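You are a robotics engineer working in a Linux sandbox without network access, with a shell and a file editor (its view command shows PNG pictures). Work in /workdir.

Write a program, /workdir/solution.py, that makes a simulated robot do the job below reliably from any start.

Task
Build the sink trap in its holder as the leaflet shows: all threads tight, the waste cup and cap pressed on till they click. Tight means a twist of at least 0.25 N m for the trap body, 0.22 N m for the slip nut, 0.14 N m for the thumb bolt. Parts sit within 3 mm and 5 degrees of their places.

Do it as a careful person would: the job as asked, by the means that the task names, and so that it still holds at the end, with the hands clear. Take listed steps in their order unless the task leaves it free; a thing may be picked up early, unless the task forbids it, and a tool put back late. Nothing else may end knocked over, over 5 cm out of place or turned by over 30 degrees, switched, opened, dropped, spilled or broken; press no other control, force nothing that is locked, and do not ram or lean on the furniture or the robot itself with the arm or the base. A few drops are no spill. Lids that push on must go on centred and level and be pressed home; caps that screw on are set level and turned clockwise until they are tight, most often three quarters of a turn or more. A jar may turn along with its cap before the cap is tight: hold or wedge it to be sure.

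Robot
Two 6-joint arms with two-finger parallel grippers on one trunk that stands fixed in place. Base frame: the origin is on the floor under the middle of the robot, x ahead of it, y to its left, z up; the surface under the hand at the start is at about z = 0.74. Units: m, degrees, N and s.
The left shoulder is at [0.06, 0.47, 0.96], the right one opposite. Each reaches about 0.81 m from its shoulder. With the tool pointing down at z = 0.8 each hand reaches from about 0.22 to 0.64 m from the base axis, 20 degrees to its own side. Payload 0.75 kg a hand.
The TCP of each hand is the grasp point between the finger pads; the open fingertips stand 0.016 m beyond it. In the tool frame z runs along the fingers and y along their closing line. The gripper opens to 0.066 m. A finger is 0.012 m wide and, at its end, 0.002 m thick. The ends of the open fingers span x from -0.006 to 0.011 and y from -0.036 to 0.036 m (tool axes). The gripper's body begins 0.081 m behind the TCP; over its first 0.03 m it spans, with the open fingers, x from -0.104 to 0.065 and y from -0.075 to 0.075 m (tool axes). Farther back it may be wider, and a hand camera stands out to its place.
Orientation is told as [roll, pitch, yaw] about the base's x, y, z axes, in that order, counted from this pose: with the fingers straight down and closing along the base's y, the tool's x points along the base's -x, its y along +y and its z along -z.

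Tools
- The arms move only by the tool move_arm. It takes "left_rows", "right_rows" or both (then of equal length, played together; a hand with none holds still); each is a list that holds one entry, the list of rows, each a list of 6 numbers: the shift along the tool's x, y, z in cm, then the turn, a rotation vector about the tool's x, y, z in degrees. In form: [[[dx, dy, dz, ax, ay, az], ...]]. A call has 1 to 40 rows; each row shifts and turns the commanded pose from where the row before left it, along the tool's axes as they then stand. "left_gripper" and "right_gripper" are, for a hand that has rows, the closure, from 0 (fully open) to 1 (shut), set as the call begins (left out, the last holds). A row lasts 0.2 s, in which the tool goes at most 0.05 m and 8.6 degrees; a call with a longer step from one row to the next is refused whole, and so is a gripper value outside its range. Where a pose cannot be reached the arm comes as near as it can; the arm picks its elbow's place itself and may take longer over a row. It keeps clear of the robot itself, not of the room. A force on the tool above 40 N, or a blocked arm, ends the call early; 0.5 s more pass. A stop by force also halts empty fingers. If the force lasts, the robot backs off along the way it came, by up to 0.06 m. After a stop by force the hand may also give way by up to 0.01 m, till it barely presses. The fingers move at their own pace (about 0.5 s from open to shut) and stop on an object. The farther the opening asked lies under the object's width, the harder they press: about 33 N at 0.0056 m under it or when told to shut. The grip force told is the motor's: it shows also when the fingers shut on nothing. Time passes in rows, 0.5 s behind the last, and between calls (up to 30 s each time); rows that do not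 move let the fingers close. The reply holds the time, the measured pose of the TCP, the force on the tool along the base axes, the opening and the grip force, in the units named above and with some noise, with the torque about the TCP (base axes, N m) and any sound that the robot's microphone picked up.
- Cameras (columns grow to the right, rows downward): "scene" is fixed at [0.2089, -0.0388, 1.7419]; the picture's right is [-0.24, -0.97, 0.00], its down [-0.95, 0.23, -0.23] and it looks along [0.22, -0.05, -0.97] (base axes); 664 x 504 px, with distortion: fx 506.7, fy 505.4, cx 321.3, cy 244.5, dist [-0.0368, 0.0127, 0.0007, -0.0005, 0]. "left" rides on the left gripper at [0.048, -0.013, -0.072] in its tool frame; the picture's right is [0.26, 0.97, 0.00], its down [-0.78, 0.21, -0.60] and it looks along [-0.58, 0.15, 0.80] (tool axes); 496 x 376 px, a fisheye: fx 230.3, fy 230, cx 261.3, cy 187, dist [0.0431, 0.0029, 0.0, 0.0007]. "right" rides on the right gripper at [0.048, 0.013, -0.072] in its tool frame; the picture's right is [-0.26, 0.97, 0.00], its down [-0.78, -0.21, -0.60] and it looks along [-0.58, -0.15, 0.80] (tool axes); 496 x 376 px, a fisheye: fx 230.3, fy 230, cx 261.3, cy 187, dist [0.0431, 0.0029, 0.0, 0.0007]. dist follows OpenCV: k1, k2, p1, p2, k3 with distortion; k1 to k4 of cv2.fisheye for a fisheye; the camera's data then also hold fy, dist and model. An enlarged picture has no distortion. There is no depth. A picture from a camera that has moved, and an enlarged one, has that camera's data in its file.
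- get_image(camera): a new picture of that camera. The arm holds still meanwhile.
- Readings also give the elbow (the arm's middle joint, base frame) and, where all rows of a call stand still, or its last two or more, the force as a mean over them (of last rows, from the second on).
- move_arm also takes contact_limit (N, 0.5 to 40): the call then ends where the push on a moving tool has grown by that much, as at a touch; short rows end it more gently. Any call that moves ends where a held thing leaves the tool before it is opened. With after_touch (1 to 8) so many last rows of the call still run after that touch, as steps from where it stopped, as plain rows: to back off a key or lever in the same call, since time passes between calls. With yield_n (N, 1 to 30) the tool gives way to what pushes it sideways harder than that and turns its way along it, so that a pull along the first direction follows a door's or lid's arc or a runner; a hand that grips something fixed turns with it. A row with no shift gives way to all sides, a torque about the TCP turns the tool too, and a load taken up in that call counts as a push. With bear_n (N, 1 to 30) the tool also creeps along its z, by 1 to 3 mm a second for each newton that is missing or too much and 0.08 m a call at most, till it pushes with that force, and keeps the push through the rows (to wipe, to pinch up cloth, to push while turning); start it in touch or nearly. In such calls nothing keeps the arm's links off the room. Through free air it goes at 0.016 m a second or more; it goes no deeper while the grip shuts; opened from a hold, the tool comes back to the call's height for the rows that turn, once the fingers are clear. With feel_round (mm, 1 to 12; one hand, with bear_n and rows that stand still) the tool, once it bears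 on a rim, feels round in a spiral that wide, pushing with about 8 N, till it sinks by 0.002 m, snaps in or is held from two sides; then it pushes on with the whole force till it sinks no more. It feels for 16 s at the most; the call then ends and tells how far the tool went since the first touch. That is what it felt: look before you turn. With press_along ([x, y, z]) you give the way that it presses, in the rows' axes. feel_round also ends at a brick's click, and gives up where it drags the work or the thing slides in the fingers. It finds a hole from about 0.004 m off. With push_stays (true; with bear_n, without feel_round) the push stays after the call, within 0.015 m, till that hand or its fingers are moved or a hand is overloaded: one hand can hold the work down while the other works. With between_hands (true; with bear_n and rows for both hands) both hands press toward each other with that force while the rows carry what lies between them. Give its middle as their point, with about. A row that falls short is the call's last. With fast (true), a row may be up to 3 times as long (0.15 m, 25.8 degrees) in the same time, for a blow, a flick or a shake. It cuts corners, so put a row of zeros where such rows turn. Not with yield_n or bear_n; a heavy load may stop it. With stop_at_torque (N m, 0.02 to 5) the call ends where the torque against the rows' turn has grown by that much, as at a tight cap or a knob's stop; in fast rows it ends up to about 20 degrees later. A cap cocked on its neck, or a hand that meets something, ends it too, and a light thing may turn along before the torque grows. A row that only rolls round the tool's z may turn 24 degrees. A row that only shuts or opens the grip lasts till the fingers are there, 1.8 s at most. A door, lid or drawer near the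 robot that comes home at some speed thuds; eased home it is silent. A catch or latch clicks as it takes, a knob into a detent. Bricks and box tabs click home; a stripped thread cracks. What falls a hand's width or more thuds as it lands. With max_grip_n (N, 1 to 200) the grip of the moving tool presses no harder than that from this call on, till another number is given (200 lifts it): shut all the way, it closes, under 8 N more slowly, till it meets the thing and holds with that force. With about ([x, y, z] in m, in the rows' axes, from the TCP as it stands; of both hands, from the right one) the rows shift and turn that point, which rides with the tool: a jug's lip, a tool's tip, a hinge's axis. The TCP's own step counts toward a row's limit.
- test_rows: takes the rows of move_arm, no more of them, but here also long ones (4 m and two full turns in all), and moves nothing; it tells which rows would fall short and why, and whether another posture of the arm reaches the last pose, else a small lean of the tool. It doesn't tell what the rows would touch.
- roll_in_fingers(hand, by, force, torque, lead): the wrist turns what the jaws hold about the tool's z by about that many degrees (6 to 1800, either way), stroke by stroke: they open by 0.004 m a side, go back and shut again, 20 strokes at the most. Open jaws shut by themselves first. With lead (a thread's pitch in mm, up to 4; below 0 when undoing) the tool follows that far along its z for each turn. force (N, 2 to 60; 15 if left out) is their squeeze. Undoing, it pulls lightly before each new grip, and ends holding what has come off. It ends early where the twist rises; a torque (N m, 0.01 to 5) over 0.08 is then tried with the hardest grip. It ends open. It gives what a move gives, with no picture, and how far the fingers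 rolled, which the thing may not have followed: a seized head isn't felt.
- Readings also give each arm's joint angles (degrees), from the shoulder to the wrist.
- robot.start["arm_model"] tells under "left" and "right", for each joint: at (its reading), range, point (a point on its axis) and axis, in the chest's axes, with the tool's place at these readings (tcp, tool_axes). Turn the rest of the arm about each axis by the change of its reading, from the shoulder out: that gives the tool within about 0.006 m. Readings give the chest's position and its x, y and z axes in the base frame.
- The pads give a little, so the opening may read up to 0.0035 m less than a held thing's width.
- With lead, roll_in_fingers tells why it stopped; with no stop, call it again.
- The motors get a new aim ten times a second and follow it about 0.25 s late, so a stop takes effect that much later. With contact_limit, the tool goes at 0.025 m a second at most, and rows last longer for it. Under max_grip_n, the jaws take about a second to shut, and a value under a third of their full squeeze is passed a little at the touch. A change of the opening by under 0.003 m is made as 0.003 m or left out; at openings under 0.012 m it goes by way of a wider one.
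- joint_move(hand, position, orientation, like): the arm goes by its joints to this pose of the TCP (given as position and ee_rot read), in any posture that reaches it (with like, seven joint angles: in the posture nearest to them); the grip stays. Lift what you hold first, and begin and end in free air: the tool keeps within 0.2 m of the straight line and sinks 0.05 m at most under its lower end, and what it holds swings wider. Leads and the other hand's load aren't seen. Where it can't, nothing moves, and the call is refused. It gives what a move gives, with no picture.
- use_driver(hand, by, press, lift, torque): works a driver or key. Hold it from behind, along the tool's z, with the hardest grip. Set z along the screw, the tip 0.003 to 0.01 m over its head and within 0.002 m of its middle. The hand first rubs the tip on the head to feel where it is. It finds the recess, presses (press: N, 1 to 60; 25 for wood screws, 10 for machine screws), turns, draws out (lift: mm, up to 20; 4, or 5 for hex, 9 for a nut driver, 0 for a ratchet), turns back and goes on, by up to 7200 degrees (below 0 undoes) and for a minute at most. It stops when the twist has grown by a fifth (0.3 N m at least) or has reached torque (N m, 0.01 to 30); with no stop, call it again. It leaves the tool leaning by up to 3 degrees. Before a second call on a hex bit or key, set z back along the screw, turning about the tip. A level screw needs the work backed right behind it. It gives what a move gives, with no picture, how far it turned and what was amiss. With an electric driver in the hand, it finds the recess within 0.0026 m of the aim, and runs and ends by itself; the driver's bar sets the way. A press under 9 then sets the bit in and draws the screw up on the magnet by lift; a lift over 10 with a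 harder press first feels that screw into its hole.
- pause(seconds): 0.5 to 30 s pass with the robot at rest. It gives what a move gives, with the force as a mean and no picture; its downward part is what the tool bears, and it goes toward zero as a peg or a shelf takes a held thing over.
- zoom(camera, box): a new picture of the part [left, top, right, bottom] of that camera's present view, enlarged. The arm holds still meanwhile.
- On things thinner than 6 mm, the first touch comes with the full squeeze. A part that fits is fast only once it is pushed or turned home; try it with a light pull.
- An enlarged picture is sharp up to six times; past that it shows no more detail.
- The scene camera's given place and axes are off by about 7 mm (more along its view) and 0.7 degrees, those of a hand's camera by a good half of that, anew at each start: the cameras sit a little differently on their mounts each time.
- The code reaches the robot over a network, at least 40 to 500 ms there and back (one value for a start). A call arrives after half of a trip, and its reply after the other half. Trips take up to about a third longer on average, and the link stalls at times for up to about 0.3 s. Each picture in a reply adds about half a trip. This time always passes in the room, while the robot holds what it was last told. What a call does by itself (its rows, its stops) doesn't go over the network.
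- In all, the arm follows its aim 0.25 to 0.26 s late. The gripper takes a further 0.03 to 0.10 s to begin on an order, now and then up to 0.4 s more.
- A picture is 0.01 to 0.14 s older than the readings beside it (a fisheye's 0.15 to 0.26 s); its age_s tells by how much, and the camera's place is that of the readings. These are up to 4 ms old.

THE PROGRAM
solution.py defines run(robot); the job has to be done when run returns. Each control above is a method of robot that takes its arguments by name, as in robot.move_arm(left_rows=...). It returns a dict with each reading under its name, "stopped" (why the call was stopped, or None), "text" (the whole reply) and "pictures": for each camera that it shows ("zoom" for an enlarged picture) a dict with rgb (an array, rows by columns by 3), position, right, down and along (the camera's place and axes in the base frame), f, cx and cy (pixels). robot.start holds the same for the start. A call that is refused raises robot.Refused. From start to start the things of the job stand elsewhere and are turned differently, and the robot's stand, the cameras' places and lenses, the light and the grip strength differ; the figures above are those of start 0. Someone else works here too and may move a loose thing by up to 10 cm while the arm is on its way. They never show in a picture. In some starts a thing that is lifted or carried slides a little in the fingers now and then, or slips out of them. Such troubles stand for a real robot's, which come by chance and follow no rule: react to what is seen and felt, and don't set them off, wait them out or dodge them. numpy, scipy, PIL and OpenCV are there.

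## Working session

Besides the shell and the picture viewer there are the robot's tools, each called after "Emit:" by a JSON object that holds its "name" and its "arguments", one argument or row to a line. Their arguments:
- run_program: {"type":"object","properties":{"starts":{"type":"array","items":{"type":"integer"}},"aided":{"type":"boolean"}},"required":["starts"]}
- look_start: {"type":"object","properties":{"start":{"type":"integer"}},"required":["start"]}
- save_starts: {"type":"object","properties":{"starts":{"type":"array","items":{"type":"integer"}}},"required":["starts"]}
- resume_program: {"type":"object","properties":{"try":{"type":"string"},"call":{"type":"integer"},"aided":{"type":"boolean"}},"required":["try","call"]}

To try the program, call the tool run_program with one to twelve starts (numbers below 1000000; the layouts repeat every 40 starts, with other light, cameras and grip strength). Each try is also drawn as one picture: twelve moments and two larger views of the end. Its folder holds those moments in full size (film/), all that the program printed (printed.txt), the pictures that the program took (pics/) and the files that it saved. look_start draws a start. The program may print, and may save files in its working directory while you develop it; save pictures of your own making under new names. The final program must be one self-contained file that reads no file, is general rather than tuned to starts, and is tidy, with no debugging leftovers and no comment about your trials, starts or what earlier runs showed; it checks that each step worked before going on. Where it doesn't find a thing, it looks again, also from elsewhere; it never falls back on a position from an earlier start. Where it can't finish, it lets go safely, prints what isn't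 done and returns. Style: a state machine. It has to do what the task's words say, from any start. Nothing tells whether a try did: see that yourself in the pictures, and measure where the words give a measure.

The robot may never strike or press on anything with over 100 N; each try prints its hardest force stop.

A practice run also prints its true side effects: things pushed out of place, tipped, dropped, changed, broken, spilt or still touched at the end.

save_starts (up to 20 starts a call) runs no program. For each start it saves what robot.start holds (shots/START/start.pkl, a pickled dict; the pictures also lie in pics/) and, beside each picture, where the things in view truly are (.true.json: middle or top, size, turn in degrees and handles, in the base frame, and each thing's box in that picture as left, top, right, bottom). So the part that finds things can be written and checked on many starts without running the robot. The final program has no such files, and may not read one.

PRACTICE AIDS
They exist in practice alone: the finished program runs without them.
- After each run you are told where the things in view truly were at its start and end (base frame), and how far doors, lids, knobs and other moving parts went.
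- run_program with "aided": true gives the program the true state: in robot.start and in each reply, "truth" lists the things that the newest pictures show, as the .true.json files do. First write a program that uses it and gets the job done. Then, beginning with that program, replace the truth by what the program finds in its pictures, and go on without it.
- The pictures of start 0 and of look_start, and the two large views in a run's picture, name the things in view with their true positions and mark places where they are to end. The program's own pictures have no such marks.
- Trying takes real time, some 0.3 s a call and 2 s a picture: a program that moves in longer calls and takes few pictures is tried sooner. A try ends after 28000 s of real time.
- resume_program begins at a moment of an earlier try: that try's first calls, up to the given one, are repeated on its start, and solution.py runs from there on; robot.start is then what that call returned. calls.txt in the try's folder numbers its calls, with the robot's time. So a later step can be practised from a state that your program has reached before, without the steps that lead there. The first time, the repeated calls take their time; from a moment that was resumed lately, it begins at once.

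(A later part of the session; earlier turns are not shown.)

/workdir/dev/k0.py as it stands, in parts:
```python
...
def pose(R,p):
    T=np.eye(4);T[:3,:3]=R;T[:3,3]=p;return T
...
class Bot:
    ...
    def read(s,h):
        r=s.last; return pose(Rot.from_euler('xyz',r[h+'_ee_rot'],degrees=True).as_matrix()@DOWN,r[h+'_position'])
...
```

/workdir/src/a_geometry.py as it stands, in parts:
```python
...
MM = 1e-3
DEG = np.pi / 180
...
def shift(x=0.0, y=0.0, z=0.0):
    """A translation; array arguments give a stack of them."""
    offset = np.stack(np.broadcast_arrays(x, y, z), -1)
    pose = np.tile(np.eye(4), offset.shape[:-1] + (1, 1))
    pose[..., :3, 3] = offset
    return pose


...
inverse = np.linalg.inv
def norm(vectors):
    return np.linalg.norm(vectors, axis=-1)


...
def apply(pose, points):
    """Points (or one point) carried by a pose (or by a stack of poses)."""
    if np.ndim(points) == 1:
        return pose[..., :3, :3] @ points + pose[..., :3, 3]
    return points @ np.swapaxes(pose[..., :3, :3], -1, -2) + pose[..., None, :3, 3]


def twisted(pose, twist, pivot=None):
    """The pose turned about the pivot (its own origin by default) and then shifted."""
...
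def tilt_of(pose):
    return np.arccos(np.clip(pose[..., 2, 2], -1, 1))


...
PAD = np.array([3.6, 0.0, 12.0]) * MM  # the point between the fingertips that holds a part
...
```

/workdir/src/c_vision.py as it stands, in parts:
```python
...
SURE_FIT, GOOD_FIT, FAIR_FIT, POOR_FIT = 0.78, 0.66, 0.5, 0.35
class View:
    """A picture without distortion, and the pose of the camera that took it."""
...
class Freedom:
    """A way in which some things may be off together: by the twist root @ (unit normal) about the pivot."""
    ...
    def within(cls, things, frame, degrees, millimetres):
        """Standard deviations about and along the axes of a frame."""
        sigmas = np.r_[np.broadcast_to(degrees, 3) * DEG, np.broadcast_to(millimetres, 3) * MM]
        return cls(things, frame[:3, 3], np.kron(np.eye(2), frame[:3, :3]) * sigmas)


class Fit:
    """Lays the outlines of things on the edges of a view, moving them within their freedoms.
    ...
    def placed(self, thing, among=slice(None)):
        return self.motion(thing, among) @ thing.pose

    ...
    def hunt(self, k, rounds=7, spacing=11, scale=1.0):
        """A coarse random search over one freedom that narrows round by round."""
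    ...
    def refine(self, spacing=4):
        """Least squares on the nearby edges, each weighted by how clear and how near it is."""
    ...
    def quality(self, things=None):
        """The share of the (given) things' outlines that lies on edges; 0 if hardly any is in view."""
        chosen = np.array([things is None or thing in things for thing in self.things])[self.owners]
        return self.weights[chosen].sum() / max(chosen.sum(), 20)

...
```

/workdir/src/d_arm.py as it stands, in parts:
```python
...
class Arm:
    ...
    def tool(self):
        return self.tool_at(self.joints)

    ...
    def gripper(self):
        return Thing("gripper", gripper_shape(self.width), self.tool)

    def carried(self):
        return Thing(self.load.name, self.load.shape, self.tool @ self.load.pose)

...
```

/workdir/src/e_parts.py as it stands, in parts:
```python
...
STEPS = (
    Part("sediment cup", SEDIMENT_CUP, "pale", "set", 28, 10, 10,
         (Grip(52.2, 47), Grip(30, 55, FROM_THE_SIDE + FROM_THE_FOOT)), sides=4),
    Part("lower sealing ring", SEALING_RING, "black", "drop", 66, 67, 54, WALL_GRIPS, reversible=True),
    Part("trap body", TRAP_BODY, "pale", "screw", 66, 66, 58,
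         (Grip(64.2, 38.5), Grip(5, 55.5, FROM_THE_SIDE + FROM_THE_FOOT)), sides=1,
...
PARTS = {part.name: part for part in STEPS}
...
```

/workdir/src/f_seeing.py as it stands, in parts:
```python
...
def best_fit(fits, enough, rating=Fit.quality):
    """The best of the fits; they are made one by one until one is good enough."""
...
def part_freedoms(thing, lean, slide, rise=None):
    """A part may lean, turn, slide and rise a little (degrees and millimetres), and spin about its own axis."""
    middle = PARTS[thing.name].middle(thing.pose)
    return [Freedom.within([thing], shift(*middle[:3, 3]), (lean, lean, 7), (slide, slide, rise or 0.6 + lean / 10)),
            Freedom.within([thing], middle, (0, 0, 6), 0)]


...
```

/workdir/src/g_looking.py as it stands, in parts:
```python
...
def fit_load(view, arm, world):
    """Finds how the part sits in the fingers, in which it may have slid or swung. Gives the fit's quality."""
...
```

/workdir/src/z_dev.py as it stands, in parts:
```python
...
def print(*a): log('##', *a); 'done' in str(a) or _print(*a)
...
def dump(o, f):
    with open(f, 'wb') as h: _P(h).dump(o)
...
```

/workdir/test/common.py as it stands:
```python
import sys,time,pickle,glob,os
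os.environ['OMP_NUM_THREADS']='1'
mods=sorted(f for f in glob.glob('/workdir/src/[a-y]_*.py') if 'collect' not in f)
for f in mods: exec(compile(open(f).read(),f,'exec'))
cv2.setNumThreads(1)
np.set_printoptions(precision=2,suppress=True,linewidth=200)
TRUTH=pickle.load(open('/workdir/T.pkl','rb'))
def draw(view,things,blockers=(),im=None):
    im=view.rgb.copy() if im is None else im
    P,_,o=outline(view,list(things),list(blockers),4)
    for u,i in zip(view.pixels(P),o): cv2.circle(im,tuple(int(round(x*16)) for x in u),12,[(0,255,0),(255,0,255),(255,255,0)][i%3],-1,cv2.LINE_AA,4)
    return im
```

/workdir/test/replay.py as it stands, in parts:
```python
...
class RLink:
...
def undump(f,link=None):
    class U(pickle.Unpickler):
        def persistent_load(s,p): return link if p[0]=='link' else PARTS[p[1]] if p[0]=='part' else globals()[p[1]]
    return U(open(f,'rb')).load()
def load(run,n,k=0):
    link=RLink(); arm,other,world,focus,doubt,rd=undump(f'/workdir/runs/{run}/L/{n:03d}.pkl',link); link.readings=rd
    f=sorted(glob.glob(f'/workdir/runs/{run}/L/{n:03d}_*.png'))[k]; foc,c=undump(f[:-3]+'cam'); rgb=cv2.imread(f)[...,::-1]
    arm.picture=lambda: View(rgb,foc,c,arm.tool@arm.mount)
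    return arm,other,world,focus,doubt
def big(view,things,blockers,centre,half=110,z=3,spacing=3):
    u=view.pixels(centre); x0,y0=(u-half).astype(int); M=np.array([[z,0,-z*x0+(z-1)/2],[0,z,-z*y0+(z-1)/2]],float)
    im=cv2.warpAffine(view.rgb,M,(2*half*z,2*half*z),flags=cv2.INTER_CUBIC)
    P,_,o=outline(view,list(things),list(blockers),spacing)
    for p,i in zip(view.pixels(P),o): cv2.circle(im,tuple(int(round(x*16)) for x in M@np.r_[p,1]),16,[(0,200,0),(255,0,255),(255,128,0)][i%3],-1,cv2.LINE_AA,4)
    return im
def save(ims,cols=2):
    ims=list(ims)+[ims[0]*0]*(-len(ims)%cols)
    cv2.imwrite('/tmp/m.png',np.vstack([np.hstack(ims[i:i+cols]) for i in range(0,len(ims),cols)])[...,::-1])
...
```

```bash
cd /workdir; awk '/^take \[thumb/{f=1} /^screw \[thumb/{f=0} f' runs/034_start9/out.txt | grep -av "travel\|^    [a-z ]* err" | awk '{ if ($1 ~ /^glide/) {g=$0} else { if (g!="") print g; g=""; print} }' | cut -c1-135 | head -90; grep -ah -B1 "SOUND" runs/034_start*/out.txt | grep -a push | awk '{print $2}' | sort | uniq -c
```

```text
take [thumb bolt] call 512 t1063.7 real 2531 cpu 107
  look96 r q0.86 st0.84 d0.2° [-1.1  0.4  0.9] focus0.80 [ 0.1 -0.5  0.5] 2° err[ 0.1  2.1  0.2] tilt 89/89 0.3s
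    glide#516 z38.1 [ 1.8  1.9  1.1] 0.5° F[ 0.7  2.8 -0.1]
  look97 r q0.84 st0.45 d0.1° [ 0.7 -0.1 -0.2] focus0.82 [ 0.4 -0.3  0.6] 1° err[ 0.5  2.1  1.2] tilt 88/89 0.3s
    glide#524 z12.6 [ 1.4  0.7  1.3] 0.1° F[-0.7 -0.4 -0.5]
    squeeze#525 w18.6 gf32.3
    glide#526 z51.5 [ 0.5  0.6  0.5] 0.3° F[-1.4 -2.  -0.7]
   load98 q0.83 w18.6 [ 0.1 -0.4  0.6] [ 0.6 -1.4 -2. ] err[ 0.9  2.2  2.6] tilt 89/90
stage [thumb bolt] call 527 t1100.1 real 2579 cpu 108
  look99 r q0.84 st0.84 d0.3° [-0.9 -0.3 -1.9] top err[ 0.1 -0.2 -0.4] tilt 0/0 0.2s
   load99 q0.81 w18.6 [ 0.1 -0.1 -0.2] [ 0.1  0.  -0.3] err[ 0.2  0.4  0.9] tilt 90/91
    glide#530 z19.6 [-0.1 -0.4 -1.5] 0.2° F[-0.5 -0.2 -1.3]
  look100 r q0.90 st0.68 d0.1° [-0.1 -0.2 -0. ] top err[-0.3 -0.2 -0.5] tilt 0/0 0.2s
   load100 q0.81 w18.6 [ 0.   0.3  0.4] [-0.  -0.1  0.2] err[-0.3 -0.5  0.9] tilt 90/91
    glide#536 z70.6 [ 0.8 -0.7  0.9] 0.5° F[-0.3 -1.   0.3]
plan [thumb bolt] call 536 t1119.1 real 2621 cpu 109
  pick right 52 cost 0.6 at [ 333.6 -194.5  757.6] tilt 90 
take [thumb bolt] call 536 t1119.1 real 2621 cpu 109
  look101 r q0.88 st0.88 d0.7° [ 0.3 -1.2 -0.1] focus0.83 [-0.7  0.9  0.1] 1° err[-0.8  0.4 -0.2] tilt 90/90 0.5s
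    glide#539 z30.0 [ 0.2  1.1 -1.9] 0.3° F[ 0.8  0.4 -1.8]
  look102 r q0.86 st0.88 d0.2° [-0.4  0.1 -0.1] focus0.79 [-0.2  0.3  0.2] 1° err[-0.9  0.7 -0.2] tilt 90/90 0.4s
    glide#545 z12.5 [ 3.   1.6  2.7] 1.1° F[ 0.  -0.1  0.5]
    squeeze#546 w18.6 gf31.8
    glide#547 z53.5 [ 1.5 -0.1  1. ] 0.7° F[-1.5 -0.2 -0.8]
   load103 q0.80 w18.6 [-0.8  0.8 -0. ] [ 0.4  2.4 -0.9] err[-1.1 -0.7  0.4] tilt 91/90
insert [thumb bolt] call 548 t1145.3 real 2662 cpu 111
  look104 r q0.86 st0.85 d0.9° [ 1.1  0.8  1.6] top err[-0.4 -0.3 -0.5] tilt 0/0 0.3s
   load104 q0.83 w18.6 [-1.1  6.6 -1.4] [ 2.5  0.5 -5.2] err[-3.9 -0.8  0.9] tilt 6/2
    glide#555 z249.9 [ 1.1 -0.9  0.7] 1.5° F[ 0.4  0.8 -0.1]
  look105 r q0.83 st0.82 d0.2° [ 0.4 -0.2  0.5] top err[-0.3 -0.3 -0.5] tilt 0/0 0.4s
   load105 q0.79 w18.6 [ 0.1  0.4  0.1] [ 0.5  0.2 -0.9] err[-4.9 -0.4  0.2] tilt 1/8
    glide#563 z240.8 [ 0.4 -1.3 -0.3] 1.5° F[-0.2  0.5 -1.4]
  look106 r q0.83 st0.82 d0.1° [-0.4  0.  -0.2] top err[-0.5 -0.4 -0.4] tilt 0/0 0.4s
   load106 q0.82 w18.6 [ 0.2 -1.1 -0.1] [-0.4 -0.1  0.5] err[-4.2 -0.3  1.5] tilt 1/8
    glide#567 z241.4 [-0.  -0.5  0.2] 1.4° F[ 0.8  2.  -0.1]
  look107 r q0.84 st0.83 d0.1° [ 0.3 -0.2  0.1] top err[-0.6 -0.4 -0.4] tilt 0/0 0.3s
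   load107 q0.81 w18.6 [-0.  -1.1  0.2] [-0.3  0.2  0.1] err[-4.6 -0.9  1.7] tilt 2/7
    glide#571 z242.4 [ 0.6  0.3  1.5] 1.2° F[-0.2 -0.2 -2.1]
  look108 r q0.84 st0.82 d0.1° [-0.1  0.3 -0.1] top err[-0.5 -0.4 -0.3] tilt 0/0 0.3s
   load108 q0.83 w18.6 [ 0.   0.9 -0.1] [ 0.3 -0.1 -0.1] err[-4.2 -0.7  1.4] tilt 1/6
    glide#580 z250.8 [ 0.7 -0.3  1.7] 1.4° F[ 0.6  1.4 -0.9]
  look109 r q0.82 st0.81 d0.0° [ 0.1 -0.  -0.1] top err[-0.1  0.8 -0.5] tilt 0/0 0.3s
   load109 q0.80 w18.6 [-0.   0.4  0.5] [ 0.   0.3 -0. ] err[-3.7 -0.3  0.8] tilt 2/8
    glide#585 z239.6 [-0.4 -0.8 -1.4] 0.6° F[-0.1 -0.2 -2.1]
  look110 r q0.83 st0.82 d0.0° [ 0.   0.   0.2] top err[-0.3  0.7 -0.5] tilt 0/0 0.3s
   load110 q0.80 w18.6 [ 0.3 -2.8  0.2] [-1.   0.1  0.4] err[-4.8 -0.9  1.4] tilt 3/7
    glide#589 z240.7 [ 0.  -0.   0.4] 0.9° F[ 1.3 -0.2 -0.8]
  look111 r q0.84 st0.83 d0.0° [-0.1  0.1  0. ] top err[-0.1  0.6 -0.3] tilt 0/0 0.4s
   load111 q0.83 w18.6 [ 0.3  0.7 -0.4] [ 0.4 -0.3 -0.1] err[-4.5 -1.3  2.2] tilt 1/5
    glide#598 z250.8 [ 0.3  0.2  2. ] 1.0° F[-0.1 -0.4 -1.2]
  look112 r q0.84 st0.83 d0.1° [ 0.  -0.1 -0.2] top err[-0.9 -0.2 -0.4] tilt 0/0 0.3s
   load112 q0.82 w18.6 [-0.2 -2.3  0.4] [-0.9  0.4  0.9] err[-3.8 -0.9  1.3] tilt 3/6
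    glide#602 z250.2 [ 0.3 -0.4  1.8] 0.7° F[ 1.3  2.1 -0.2]
  look113 r q0.85 st0.84 d0.0° [-0.1  0.1  0. ] top err[-0.8 -0.2 -0.4] tilt 0/0 0.3s
   load113 q0.84 w18.6 [ 0.1  2.3  0.4] [ 0.8  0.1 -0.2] err[-3.5 -0.3  1.4] tilt 2/3
    glide#608 z242.6 [-0.3  0.2  1.7] 0.5° F[ 1.   0.2 -0.2]
  look114 r q0.84 st0.83 d0.0° [-0.   0.  -0.2] top err[-0.9 -0.1 -0.4] tilt 0/0 0.3s
   load114 q0.82 w18.6 [ 0.2  1.4  0.4] [ 0.4  0.2 -0.7] err[-4.  -0.4  1.6] tilt 1/5
    glide#611 z241.0 [-0.1 -0.3  0.1] 0.3° F[-0.8 -1.  -0.9]
  look115 r q0.83 st0.81 d0.1° [ 0.  -0.  -0.1] top err[-1.1 -0.2 -0.4] tilt 0/0 0.3s
   load115 q0.81 w18.6 [ 0.4 -1.6  0.1] [-0.5 -0.1  0.4] err[-4.5 -0.9  1.4] tilt 2/6
    glide#614 z240.7 [-0.  -0.2  0. ] 0.5° F[ 0.1 -0.3 -0.6]
  look116 r q0.84 st0.83 d0.1° [ 0.1  0.2  0.3] top err[-0.9 -0.2 -0.5] tilt 0/0 0.3s
   load116 q0.81 w18.6 [-0.2  1.5  0.4] [ 0.4  0.2 -0.1] err[-3.5 -0.5  1.1] tilt 2/5
    glide#621 z248.9 [-0.2  0.9 -0.1] 0.6° F[ 0.2  0.5 -0.8]
  look117 r q0.83 st0.82 d0.1° [ 0.2 -0.1 -0. ] top err[-0.8 -0.  -0.4] tilt 0/0 0.3s
   load117 q0.84 w18.6 [ 0.5  1.2  0. ] [ 0.4 -0.1 -0.4] err[-4.  -0.5  0.8] tilt 1/7
    glide#625 z242.8 [ 0.7  0.1  1.7] 0.8° F[-0.1 -0.5  0.5]
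  look118 r q0.84 st0.83 d0.1° [-0.2  0.   0.1] top err[-0.8 -0.1 -0.5] tilt 0/0 0.3s
   load118 q0.82 w18.6 [ 0.8 -0.7 -0.6] [-0.3 -0.4  0.6] err[-3.4 -0.3  0.8] tilt 1/8
    glide#628 z240.5 [ 0.2 -0.5 -0.6] 0.4° F[-0.4 -0.3 -0.6]
  look119 r q0.84 st0.83 d0.0° [-0.1  0.1  0.2] top err[-0.8 -0.1 -0.4] tilt 0/0 0.3s
   load119 q0.83 w18.6 [ 0.2 -0.   0.2] [-0.2  0.   0.2] err[-3.  -0.1  0.8] tilt 0/7
    glide#633 z249.3 [-0.4 -0.5  0.2] 0.3° F[-0.5 -1.  -1.5]
  look120 r q0.82 st0.80 d0.1° [ 0.2 -0.1 -0.5] top err[-0.8  0.1 -0.3] tilt 0/0 0.3s
   load120 q0.82 w18.6 [-0.6  0.8  0.4] [ 0.4  0.3 -0.6] err[-3.6 -0.9  0.7] tilt 1/8
    glide#637 z240.4 [ 1.1 -0.5 -0.9] 0.5° F[ 1.4  1.3 -0.7]
  look121 r q0.83 st0.82 d0.0° [-0.1  0.1  0. ] top err[-0.8  0.  -0.4] tilt 0/0 0.2s
   load121 q0.80 w18.6 [-0.  -0.8  0.3] [-0.3  0.1  0.1] err[-4.3 -0.2  1.5] tilt 1/8
    glide#645 z250.1 [-1.1  0.2  1.1] 0.4° F[ 0.5  0.6 -0.5]
  look122 r q0.84 st0.82 d0.1° [ 0.1 -0.1  0.4] top err[-0.8  0.2 -0.5] tilt 0/0 0.2s
   load122 q0.79 w18.6 [ 0.2 -1.  -0.1] [-0.2 -0.1  0.1] err[-4.  -0.8  0.7] tilt 1/8
    glide#649 z241.0 [-0.3 -0.   0.2] 0.1° F[ 0.2  1.1 -1.6]
  look123 r q0.84 st0.83 d0.1° [-0.2  0.1 -0.2] top err[-0.8  0.  -0.4] tilt 0/0 0.2s
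   load123 q0.81 w18.6 [ 0.1 -0.1  0.2] [-0.1 -0.   0.3] err[-3.7 -0.8  0.9] tilt 0/6
    glide#654 z247.1 [ 0.5 -1.  -1.9] 0.3° F[ 1.5  0.9 -0.8]
  look124 r q0.84 st0.82 d0.1° [ 0.3  0.   0.3] top err[-0.8  0.1 -0.5] tilt 0/0 0.2s
   load124 q0.81 w18.6 [ 0.1 -5.4  0.1] [-1.6  0.1  0. ] err[-5.  -1.2  1.7] tilt 6/7
    glide#658 z249.6 [-0.2  0.9  2. ] 0.6° F[ 0.3  1.6  0.9]
  look125 r q0.85 st0.84 d0.1° [-0.5 -0.  -0.6] top err[-0.8  0.3 -0.3] tilt 0/0 0.2s
      9 14
      8 8
```

```bash
cd /workdir; cat > test/b9.py <<'E'
exec(open('/workdir/test/replay.py').read())
def loadl(run,n):
    link=RLink(); arm,other,world,focus,doubt,rd=undump(f'/workdir/runs/{run}/L/{n:03d}l.pkl',link); link.readings=rd
    f=f'/workdir/runs/{run}/L/{n:03d}_0.png'; foc,c=undump(f[:-3]+'cam'); rgb=cv2.imread(f)[...,::-1]
    return View(rgb,foc,c,arm.tool@arm.mount),arm,world
if __name__=='__main__':
  ims=[]
  for n in (103,104,106):
    v,arm,w=loadl('034_start9',n); c=apply(arm.carried().pose,np.array([0,0,.02]))
    a=big(v,[arm.carried()],[arm.gripper()],c,half=60,z=5,spacing=4); q=fit_load(v,arm,w); b=big(v,[arm.carried()],[arm.gripper()],c,half=60,z=5,spacing=4); ims+=[a,b]; print(q)
  save(ims[0::2]+ims[1::2],3)
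E
python3 test/b9.py; sed -n '/^class Fit/,$p' src/c_vision.py | head -150
```

```text
0.7921966179759594
0.832667390631533
0.8116427913693971
class Fit:
    """Lays the outlines of things on the edges of a view, moving them within their freedoms.

    Earlier freedoms carry the later ones along. The things keep their poses; see `placed`.
    """

    def __init__(self, view, things, blockers, freedoms):
        self.view, self.things, self.blockers, self.freedoms = view, things, blockers, freedoms
        self.state = np.zeros((len(freedoms), 6))
        self.spread = np.eye(self.state.size)
        self.owners, self.weights = np.zeros(0, int), np.zeros(0)

    def motion(self, thing, among=slice(None)):
        motion = np.eye(4)
        for freedom, state in list(zip(self.freedoms, self.state))[among][::-1]:
            if thing in freedom.things:
                motion = twisted(motion, freedom.root @ state, freedom.pivot)
        return motion

    def placed(self, thing, among=slice(None)):
        return self.motion(thing, among) @ thing.pose

    def sample(self, spacing):
        """Picks the edge points that show at present; they are kept in their owners' own frames."""
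        things, blockers = ([Thing(t.name, t.shape, self.placed(t)) for t in group]
                            for group in (self.things, self.blockers))
        points, tangents, self.owners = outline(self.view, things, blockers, spacing)
        back = inverse(np.array([thing.pose for thing in things]))[self.owners]
        self.samples = back @ np.stack([np.c_[points, np.ones(len(points))], np.c_[tangents, 0 * self.owners]], 2)

    def project(self):
        """Pixels and normals of the samples, and how they move with the state of each freedom."""
        poses = np.array([self.placed(thing) for thing in self.things])
        points, tangents = (poses[self.owners, :3] @ self.samples).transpose(2, 0, 1)
        motions = []
        for k, freedom in enumerate(self.freedoms):
            pivot = apply(self.motion(freedom.things[0], slice(k + 1)), freedom.pivot)
            moved = np.array([thing in freedom.things for thing in self.things])[self.owners]
            motions.append(self.view.motion(points, pivot) @ freedom.root * moved[:, None, None])
        return self.view.pixels(points), self.view.normals(points, tangents), motions

    def hunt(self, k, rounds=7, spacing=11, scale=1.0):
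        """A coarse random search over one freedom that narrows round by round."""
        for step in range(rounds):
            if step % 3 == 0:
                self.sample(spacing)
            pixels, normals, motions = self.project()
            moved = np.flatnonzero(motions[k].any((1, 2)))
            if len(moved) < 4 or scale * np.percentile(norm(motions[k][moved]), 90) < 1:
                return
            trials = RANDOM.standard_normal((1200, 6), np.float32) * np.float32(scale) * self.freedoms[k].root.any(0)
            trials[0] = 0
            motion = motions[k][moved].astype(np.float32)
            tolerance = max(2.5, 0.5 * scale * np.median(norm(motion)))
            spots = pixels[moved, :, None].astype(np.float32) + motion @ trials.T
            score = self.view.closeness(self.view.index(spots), normals[moved], tolerance)
            self.state[k] += trials[np.argsort(norm(self.state[k] + trials) ** 2 / 2 - score)[:8]].mean(0)
            scale *= 0.65

    def refine(self, spacing=4):
        """Least squares on the nearby edges, each weighted by how clear and how near it is."""
        self.sample(spacing)
        self.weights = np.zeros(len(self.owners))
        if not len(self.owners):
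            return self
        for reach, sigma in ((5, 2.0), (3, 1.0), (3, 0.6)):
            pixels, normals, motions = self.project()
            slopes = np.einsum("nk,nkj->nj", normals, np.concatenate(motions, 2))
            offsets, strength = self.view.edges_near(pixels, normals, reach)
            clear = np.maximum(strength - self.view.grain, 0) / (strength + 3)
            step, gain = np.zeros(self.state.size), 1 / (6 * sigma ** 2)
            for _ in range(6):
                match = clear * np.exp(-((offsets - (slopes @ step)[:, None]) / sigma) ** 2 / 2)
                match /= match.sum(1, keepdims=True) + 0.1
                self.weights = match.sum(1)
                self.spread = inverse(gain * (slopes.T * self.weights) @ slopes + np.eye(len(step)))
                step = self.spread @ (gain * slopes.T @ (match * offsets).sum(1) - self.state.ravel())
            self.state += step.reshape(-1, 6)
        return self

    def quality(self, things=None):
        """The share of the (given) things' outlines that lies on edges; 0 if hardly any is in view."""
        chosen = np.array([things is None or thing in things for thing in self.things])[self.owners]
        return self.weights[chosen].sum() / max(chosen.sum(), 20)

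    def evidence(self):
        """How much more of the outlines lies on edges than would by chance."""
        return (self.weights - POOR_FIT).sum()


def finger_mount(view, mount, width):
    """The hand camera's true pose in the tool frame, from the fingers' straight edges; None if unseen."""
    lines = [((-0.86, 0, 16), (-24.5, 6.56, -48), np.linspace(0.04, 0.6, 16), -1),
             ((8, 3.04, 16), (14.3, 13.36, -12), np.linspace(0.06, 0.8, 12), 1),
             ((8, 0, 16), (-0.86, 0, 16), np.linspace(0.25, 0.75, 3), -1)]
    points, tangents = [], []
    for side in (1, -1):
        for start, end, along, bright_side in lines:
            start, end = (np.array([start, end]) * MM + (0, width / 2, 0)) * (1, side, 1)
            points += list(start + np.outer(along, end - start))
            tangents += [unit(end - start) * side * bright_side] * len(along)
    points, tangents = np.array(points), np.array(tangents)
    prior = np.diag(1 / np.r_[[0.3 * DEG] * 3, [4 * MM] * 3] ** 2)
    view.pose, total = mount, np.zeros(6)
    for reach in (40, 25, 15, 8, 4, 3):
        normals, offsets = view.normals(points, tangents), np.arange(-reach - 2, reach + 2.01, 0.25)
        light = np.log(np.maximum(view.profiles(view.pixels(points), normals, offsets).max(2), 0) + 30)
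        rise = light[:, 12:] - light[:, :-12]
        found, seen = offsets[6:-6][rise.argmax(1)], rise.max(1) > 0.2
        slopes, step = -np.einsum("nk,nkj->nj", normals, view.motion(points, view.eye)), np.zeros(6)
        for _ in range(8):
            weighted = slopes.T * seen / (1 + ((found - slopes @ step) * 5 / reach) ** 2)
            step = np.linalg.solve(weighted @ slopes + prior, weighted @ found - prior @ total)
        view.pose, total = twisted(view.pose, step), total + step
    return view.pose if np.mean(seen & (abs(found) < 1)) > 0.7 else None
```

View /tmp/m.png

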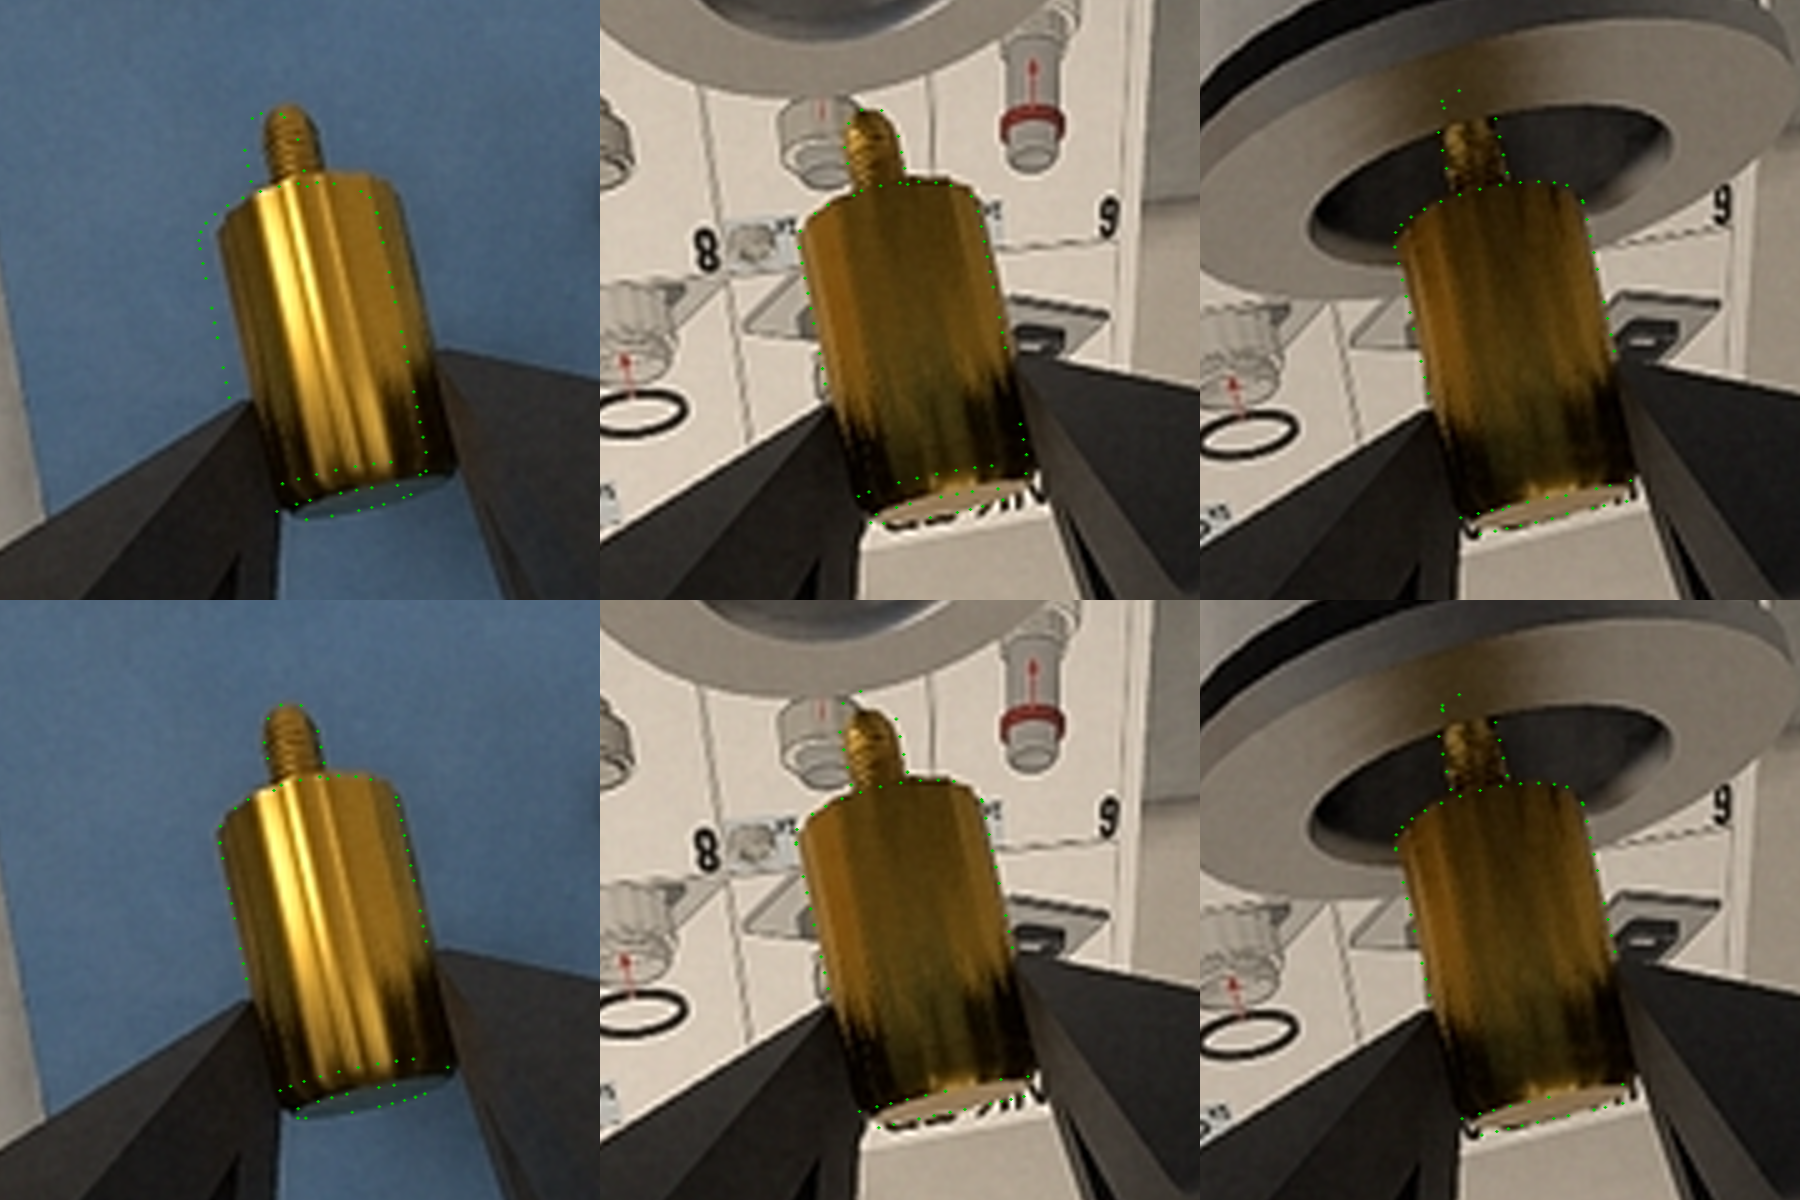

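```bash
cd /workdir; grep -n "_FIT" src/c_vision.py | head -3; nproc; cat > test/loads.py <<'E'
exec(open('/workdir/test/b9.py').read().split("if __name__")[0])
import re,multiprocessing as mp
def chains(run):
    out=[];last=None
    for l in open(f'/workdir/runs/{run}/out.txt',errors='ignore'):
        if l.startswith('take ['): last=None
        m=re.match(r'\s+load(\d+) q(\S+) w\S+ \[(.*?)\] \[(.*?)\] err\[(.*?)\] tilt (\d+)/(\d+)',l)
        if not m: continue
        n=int(m[1]); f=lambda s:np.array(re.findall(r'-?\d+\.?\d*',s),float)
        if last is None: last=[]; out.append(last)
        last.append((n,np.r_[f(m[3])*DEG,f(m[4])*MM],f(m[5])*MM,int(m[7])))
    return out
def work(a):
    run,ch,variant=a; pose=None; res=[]; fn=VAR[variant]
    for n,d,err,tt in ch:
        v,arm,w=loadl(run,n); p=PARTS[arm.load.name]; mid=np.array([.0147*(p.sides==1),0,p.height/2])
        true=apply(arm.tool@twisted(arm.load.pose,d),mid)-w.board.pose[:3,:3]@err
        if pose is not None: arm.load.pose=pose
        q=fn(v,arm,w); pose=arm.load.pose
        e=(apply(arm.carried().pose,mid)-true)/MM
        res.append((run,n,p.name,q,norm(e[:2]),e[2],tilt_of(arm.carried().pose)/DEG,tt))
    return res
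VAR={'old':fit_load}
if os.path.exists('/tmp/var.py'): exec(open('/tmp/var.py').read())
if __name__=='__main__':
    runs=[os.path.basename(d) for r in sys.argv[1].split(',') for d in sorted(glob.glob(f'/workdir/runs/{r}_start*')) if not d.endswith('034_start2')]
    for variant in sys.argv[2:]:
        with mp.Pool(4) as P: R=[r for c in P.map(work,[(run,ch,variant) for run in runs for ch in chains(run)],1) for r in c]
        pickle.dump(R,open(f'/tmp/loads_{variant}.pkl','wb')); print(variant)
        for p in STEPS:
            X=np.array([r[3:] for r in R if r[2]==p.name and r[7]<20])
            print(f'  {p.name:20s} n{len(X):3d} q {X[:,0].mean():.2f}/{X[:,0].min():.2f} xy rms {np.sqrt((X[:,1]**2).mean()):.2f} max {X[:,1].max():.1f} z {X[:,2].mean():.1f}±{X[:,2].std():.1f} max {abs(X[:,2]).max():.1f}')
E
cat > /tmp/var.py <<'E'
def make(tight,bonus,enough):
  def f(view,arm,world):
    carried, blockers = arm.carried(), [arm.gripper(), *world.trap]
    spin = part_freedoms(carried, 0, 0)[1]
    def fits():
        for scale in (tight,1, 2, 2, 4, 4):
            play = Freedom.within([carried], arm.tool @ shift(*PAD), (2*min(scale,1), 4 * scale, 2*min(scale,1)), (1.5 * scale, min(scale*2,1), 1.5 * scale))
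            fit = Fit(view, [carried], blockers, [play, spin]); fit.b=bonus*(scale<1)
            if scale>=1: fit.hunt(0, rounds=4 + scale, spacing=7)
            yield fit.refine()
    def rating(fit): return fit.quality() - 0.005 * norm((fit.placed(carried) - carried.pose)[:3, 3]) / MM+fit.b
    fit = best_fit(fits(), enough, rating)
    if fit.quality() > FAIR_FIT: arm.load.pose = inverse(arm.tool) @ fit.placed(carried)
    return fit.quality()
  return f
VAR.update(a=make(.25,0,SURE_FIT),b=make(.25,.03,.8),c=make(.12,.03,.8))
E
time python3 test/loads.py 034 old a b c
```

```text
5:SURE_FIT, GOOD_FIT, FAIR_FIT, POOR_FIT = 0.78, 0.66, 0.5, 0.35
256:        return (self.weights - POOR_FIT).sum()
2
old
  sediment cup         n 55 q 0.78/0.65 xy rms 1.40 max 4.2 z 0.3±0.5 max 1.7
  lower sealing ring   n 44 q 0.83/0.67 xy rms 1.15 max 2.8 z 0.1±0.5 max 0.9
  trap body            n 44 q 0.74/0.62 xy rms 1.66 max 2.7 z 0.6±1.3 max 3.4
  dip tube             n 37 q 0.79/0.68 xy rms 1.50 max 2.9 z 0.6±0.8 max 2.0
  red washer           n 41 q 0.78/0.66 xy rms 1.32 max 4.0 z 0.5±0.5 max 1.7
  slip nut             n 44 q 0.85/0.76 xy rms 0.99 max 2.1 z 0.6±0.4 max 1.2
  waste cup            n 50 q 0.81/0.72 xy rms 0.99 max 2.3 z 0.5±0.6 max 1.6
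  upper sealing ring   n 36 q 0.78/0.63 xy rms 0.85 max 1.8 z 0.4±0.6 max 1.6
  waste strainer       n 35 q 0.75/0.64 xy rms 0.83 max 2.0 z 0.6±0.5 max 1.3
  thumb bolt           n128 q 0.80/0.68 xy rms 3.32 max 5.9 z 1.1±0.8 max 2.8
  waste cap            n 41 q 0.82/0.66 xy rms 1.18 max 4.0 z 0.3±0.7 max 2.4
a
  sediment cup         n 55 q 0.78/0.66 xy rms 1.42 max 4.1 z 0.3±0.5 max 1.8
  lower sealing ring   n 44 q 0.83/0.66 xy rms 1.10 max 2.8 z 0.1±0.5 max 1.0
  trap body            n 44 q 0.74/0.62 xy rms 1.72 max 3.0 z 0.6±1.2 max 3.4
  dip tube             n 37 q 0.79/0.67 xy rms 1.67 max 3.0 z 0.4±0.8 max 2.0
  red washer           n 41 q 0.78/0.66 xy rms 1.30 max 3.9 z 0.5±0.5 max 1.7
  slip nut             n 44 q 0.85/0.76 xy rms 0.99 max 2.1 z 0.5±0.4 max 1.2
  waste cup            n 50 q 0.81/0.72 xy rms 1.03 max 2.2 z 0.6±0.6 max 1.7
  upper sealing ring   n 36 q 0.79/0.71 xy rms 0.88 max 1.8 z 0.4±0.6 max 1.5
  waste strainer       n 35 q 0.75/0.65 xy rms 0.89 max 2.0 z 0.6±0.5 max 1.7
  thumb bolt           n128 q 0.80/0.75 xy rms 3.11 max 5.4 z 1.0±0.7 max 2.8
  waste cap            n 41 q 0.81/0.56 xy rms 1.52 max 4.8 z 0.3±0.8 max 2.5
b
  sediment cup         n 55 q 0.77/0.65 xy rms 1.34 max 3.7 z 0.4±0.5 max 1.9
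  lower sealing ring   n 44 q 0.82/0.67 xy rms 1.12 max 2.9 z 0.0±0.4 max 1.0
  trap body            n 44 q 0.73/0.62 xy rms 1.71 max 3.1 z 0.7±1.1 max 3.2
  dip tube             n 37 q 0.78/0.67 xy rms 1.74 max 3.0 z 0.4±0.8 max 2.0
  red washer           n 41 q 0.78/0.65 xy rms 1.26 max 3.9 z 0.6±0.6 max 2.0
  slip nut             n 44 q 0.85/0.75 xy rms 0.99 max 2.1 z 0.5±0.4 max 1.2
  waste cup            n 50 q 0.80/0.72 xy rms 1.04 max 2.2 z 0.6±0.6 max 1.7
  upper sealing ring   n 36 q 0.78/0.71 xy rms 0.87 max 1.8 z 0.5±0.6 max 1.5
  waste strainer       n 35 q 0.74/0.63 xy rms 0.94 max 2.1 z 0.7±0.5 max 1.6
  thumb bolt           n128 q 0.80/0.72 xy rms 3.11 max 5.7 z 1.0±0.8 max 3.2
  waste cap            n 41 q 0.80/0.60 xy rms 1.88 max 6.5 z 0.4±0.9 max 3.5
c
  sediment cup         n 55 q 0.77/0.64 xy rms 1.43 max 4.1 z 0.3±0.5 max 1.8
  lower sealing ring   n 44 q 0.82/0.66 xy rms 1.18 max 2.8 z 0.1±0.5 max 1.1
  trap body            n 44 q 0.73/0.61 xy rms 1.57 max 2.6 z 0.7±1.1 max 2.7
  dip tube             n 37 q 0.78/0.67 xy rms 1.87 max 3.3 z 0.3±0.8 max 1.8
  red washer           n 41 q 0.78/0.65 xy rms 1.30 max 4.0 z 0.5±0.6 max 1.8
  slip nut             n 44 q 0.84/0.74 xy rms 1.02 max 2.1 z 0.5±0.5 max 1.3
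  waste cup            n 50 q 0.80/0.72 xy rms 1.08 max 2.2 z 0.6±0.6 max 1.8
  upper sealing ring   n 36 q 0.78/0.71 xy rms 0.91 max 1.8 z 0.5±0.5 max 1.3
  waste strainer       n 35 q 0.74/0.64 xy rms 0.74 max 1.4 z 0.6±0.5 max 1.5
  thumb bolt           n128 q 0.79/0.69 xy rms 2.97 max 5.8 z 1.0±0.8 max 2.9
  waste cap            n 41 q 0.80/0.51 xy rms 1.70 max 6.9 z 0.2±0.8 max 2.4
real	3m49.600s
user	7m10.808s
sys	0m12.093s
```

```bash
cd /workdir; cat > test/loads2.py <<'E'
import pickle,sys
from itertools import groupby
for v in sys.argv[2:]:
    R=[r for r in pickle.load(open(f'/tmp/loads_{v}.pkl','rb')) if sys.argv[1] in r[2]]
    print(v)
    for k,g in groupby(R,lambda r:r[0]): print(' ',k[4:],' '.join(f'{r[4]:.1f}'+('*' if r[7]>20 else f'({r[7]})') for r in list(g)[:22]))
E
python3 test/loads2.py bolt old c; for s in 0 3 4 26; do awk '/^take \[thumb/{f=1} /^screw \[thumb/{f=0} f' runs/034_start$s/out.txt | grep -a "load\|focus" | cut -c1-135 | tail -9; echo; done
```

```text
old
  start0 0.5* 0.2* 0.8* 0.9* 1.2(1) 0.6(0) 3.5(1) 3.2(1) 0.8(2) 1.5(2)
  start15 0.8* 0.8* 0.4* 0.3* 1.3(1) 3.7(1) 3.2(6) 5.6(6) 2.5(3) 2.4(3) 0.4(6) 4.0(6) 2.5(6) 4.5(6) 2.2(6) 2.9(6) 2.1(6) 4.3(6) 2.7(3) 2.4(4) 2.5(4) 2.9(6)
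  start26 0.4* 0.6* 0.6* 0.8* 1.6(1) 1.7(1) 1.4(5) 2.0(1) 2.5(4) 3.4(4) 2.7(6) 1.0(4) 0.4(7) 3.8(6) 4.0(4) 4.6(6) 4.0(6) 3.1(6) 3.0(4) 4.5(6) 3.6(4) 4.0(7)
  start3 2.3* 0.5(1) 1.4(2) 0.7(2) 0.5(1) 0.4(1)
  start33 0.9* 0.7(3) 0.3(2) 1.6(1) 1.6(1) 1.4(1)
  start4 0.2* 0.4(2) 1.8(1) 3.9(2) 4.0(2) 3.9(1) 5.2(0) 4.8(0) 4.7(1) 5.4(1) 4.9(2) 5.1(2) 5.1(1) 4.9(1) 5.6(1) 4.7(1) 5.2(1) 3.9(0) 4.4(0) 3.6(0) 5.9(0) 5.2(1)
  start5 1.2* 3.5(4) 2.7(2) 3.1(0)
  start9 2.4* 0.4* 0.6* 1.2* 2.5(2) 4.3(8) 4.1(8) 4.5(7) 4.3(6) 3.9(8) 4.4(7) 4.0(5) 3.9(6) 3.7(3) 4.0(5) 4.6(6) 3.6(5) 4.1(7) 3.4(8) 3.8(7) 4.4(8) 4.5(8)
c
  start0 0.4* 0.3* 0.8* 0.9* 1.1(1) 1.3(0) 3.4(1) 4.8(1) 1.0(2) 1.4(2)
  start15 0.8* 0.8* 0.3* 0.3* 1.2(1) 0.9(1) 0.6(6) 1.0(6) 0.8(3) 0.9(3) 0.3(6) 0.0(6) 0.2(6) 0.6(6) 0.4(6) 4.2(6) 2.8(6) 3.3(6) 3.1(3) 3.5(4) 3.2(4) 3.5(6)
  start26 0.8* 0.5* 0.6* 0.9* 0.8(1) 1.5(1) 1.4(5) 1.1(1) 0.8(4) 3.5(4) 2.6(6) 3.3(4) 2.4(7) 2.1(6) 2.6(4) 2.4(6) 2.8(6) 1.8(6) 2.2(4) 2.7(6) 2.1(4) 2.6(7)
  start3 2.3* 0.6(1) 1.4(2) 0.8(2) 0.6(1) 0.5(1)
  start33 1.2* 1.2(3) 0.3(2) 1.1(1) 1.2(1) 0.9(1)
  start4 0.2* 0.4(2) 2.0(1) 4.0(2) 3.5(2) 3.7(1) 5.0(0) 5.1(0) 4.6(1) 5.2(1) 4.8(2) 4.8(2) 5.4(1) 5.0(1) 5.5(1) 5.1(1) 5.5(1) 4.9(0) 4.9(0) 4.8(0) 5.8(0) 5.3(1)
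  start5 0.2* 2.6(4) 1.9(2) 2.2(0)
  start9 2.4* 0.5* 0.6* 1.3* 3.7(2) 3.8(8) 3.4(8) 3.6(7) 3.3(6) 2.9(8) 3.9(7) 3.7(5) 3.3(6) 3.1(3) 3.3(5) 3.9(6) 3.1(5) 3.5(7) 3.3(8) 3.1(7) 3.4(8) 3.9(8)
  look98 r q0.82 st0.00 d0.1° [-0.5 -0.6  0. ] focus0.71 [ 0.3  0.2  0.3] 1° err[ 0.4  1.2 -0.6] tilt 90/90 0.3s
   load99 q0.80 w18.6 [ 0.2 -0.4 -0.2] [-0.3 -0.8 -0.3] err[-0.7  0.7 -0.2] tilt 89/90
   load100 q0.79 w18.6 [-0.2  0.5 -0.1] [ 0.  -0.  -0.1] err[ 1.   0.8 -0. ] tilt 1/1
   load101 q0.80 w18.6 [ 0.5  0.6  0.5] [ 0.7  0.5 -4.6] err[-2.7  0.5  1.4] tilt 1/0
   load102 q0.81 w18.6 [-0.1  0.  -0.4] [ 0.  -0.1 -0.1] err[-3.5  0.4  1.6] tilt 1/1
   load103 q0.72 w18.6 [ 1.3 -2.5  0. ] [ 0.2  0.1 -2. ] err[-5.   0.4  2.2] tilt 3/1
   load104 q0.75 w18.6 [-0.2  3.7  0.5] [ 0.1 -0.4  5.1] err[ 1.   0.3  0.1] tilt 4/2
   load105 q0.77 w18.6 [-0.1  0.7  0.3] [ 0.3  0.1 -0.3] err[ 0.9  0.8 -0.6] tilt 1/2
  look106 r q0.75 st0.73 d0.1° [ 0.   0.6  0.9] focus0.77 [ 0.5 -0.1  0.6] 2° err[ 1.   0.9  0.6] tilt 1/0 0.4s

  look89 l q0.84 st0.84 d0.3° [ 1.  -0.6  1.5] focus0.78 [ 0.6  1.3  0.6] 2° err[-0.7  1.   0.5] tilt 105/110 0.2s
  look90 l q0.84 st0.84 d0.1° [-0.1 -0.1 -0.4] focus0.81 [-0.3  0.4  0.6] 1° err[-1.   1.3  0.7] tilt 106/110 0.3s
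   load91 q0.83 w18.5 [-0.3 -2.2 -0.9] [-0.3  0.1 -0.4] err[-1.1  1.9  0.8] tilt 108/110
   load92 q0.78 w18.5 [ 0.4  0.2  0.2] [-0.1 -0.1  0.4] err[-0.1 -0.5  1.7] tilt 1/1
   load93 q0.79 w18.5 [ 0.  -0.2 -0.1] [-0.1  0.1 -0. ] err[-0.7 -1.2  2.2] tilt 1/2
   load94 q0.77 w18.5 [ 0.1  0.4  0.1] [ 0.3 -0.1 -0.1] err[-0.2 -0.7  2.8] tilt 1/2
   load95 q0.79 w18.5 [-0.  -0.4 -0.1] [-0.1  0.  -0.1] err[-0.4 -0.2  2.1] tilt 0/1
   load96 q0.79 w18.5 [-0.1 -0.1 -0. ] [-0.   0.  -0.1] err[-0.4 -0.1  2.6] tilt 0/1
  look97 l q0.85 st0.85 d0.2° [-0.9  0.5 -0.8] focus0.78 [ 0.4  0.8  0.3] 0° err[ 0.2 -0.2  0.2] tilt 0/0 0.3s

   load116 q0.81 w18.5 [-0.  -1.5 -0.2] [-0.4 -0.   0.4] err[-5.1 -1.8  2. ] tilt 1/1
   load117 q0.83 w18.5 [-0.2  0.8  0. ] [ 0.2  0.   0.1] err[-4.5 -1.6  2. ] tilt 1/1
   load118 q0.79 w18.5 [-0.1  0.2 -0.2] [ 0.2 -0.1 -0.3] err[-5.2 -1.1  1.4] tilt 0/1
   load119 q0.83 w18.5 [-0.1  0.7  0.2] [-0.1  0.1  0.5] err[-3.9 -1.2  1.9] tilt 0/0
   load120 q0.81 w18.5 [-0.  -0.1  0. ] [ 0.1 -0.   0. ] err[-4.1 -0.5  2.3] tilt 0/0
   load121 q0.83 w18.5 [ 0.1  0.   0.1] [-0.2 -0.1  0.3] err[-3.5 -1.2  1. ] tilt 0/0
   load122 q0.81 w18.5 [-0.2 -0.3 -0.6] [ 0.2 -0.  -1.4] err[-5.8 -1.7  2.1] tilt 1/0
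   load123 q0.86 w18.5 [ 0.5 -0.2 -0.4] [ 0.1 -0.2  0.6] err[-4.8 -1.8  1.9] tilt 1/1
  look124 r q0.78 st0.76 d0.2° [ 0.7 -0.5  1. ] focus0.79 [ 0.   0.6  1.6] 1° err[-0.2  0.3  1.6] tilt 1/0 0.4s

   load117 q0.80 w18.4 [-0.2  4.1 -0.5] [ 1.3 -0.2 -1.4] err[-2.4  1.6  0.4] tilt 4/1
   load118 q0.79 w18.4 [-0.   0.4 -0.3] [ 0.  -0.1 -0.2] err[-1.4  0.7  1.1] tilt 0/6
   load119 q0.80 w18.4 [ 0.   0.2 -0.3] [ 0.1 -0.1 -0.2] err[-3.5  1.1  0. ] tilt 1/6
   load120 q0.79 w18.4 [ 0.2 -0.2 -0.1] [-0.2 -0.1  0.4] err[-1.   1.5  1.9] tilt 1/6
   load121 q0.79 w18.4 [-0.3 -2.6  0.3] [-1.   0.5  1.9] err[-0.6  1.4  0.9] tilt 3/6
   load122 q0.80 w18.4 [ 0.1 -0.4  0.1] [-0.1 -0.   0.1] err[-0.4  1.2  1.4] tilt 0/3
   load123 q0.80 w18.4 [-0.1  1.4  0.1] [ 0.5 -0.1 -0.7] err[-1.2  0.8  0.3] tilt 1/3
   load124 q0.82 w18.4 [-0.  -0.1  0.1] [-0.   0.   0.1] err[-0.8  1.3  0.4] tilt 0/4
  look125 l q0.84 st0.83 d0.0° [-1.2 -0.9 -0.1] focus0.67 [ 0.5  0.8  0.2] 2° err[ 0.2  0.5  0.4] tilt 0/0 0.5s
```

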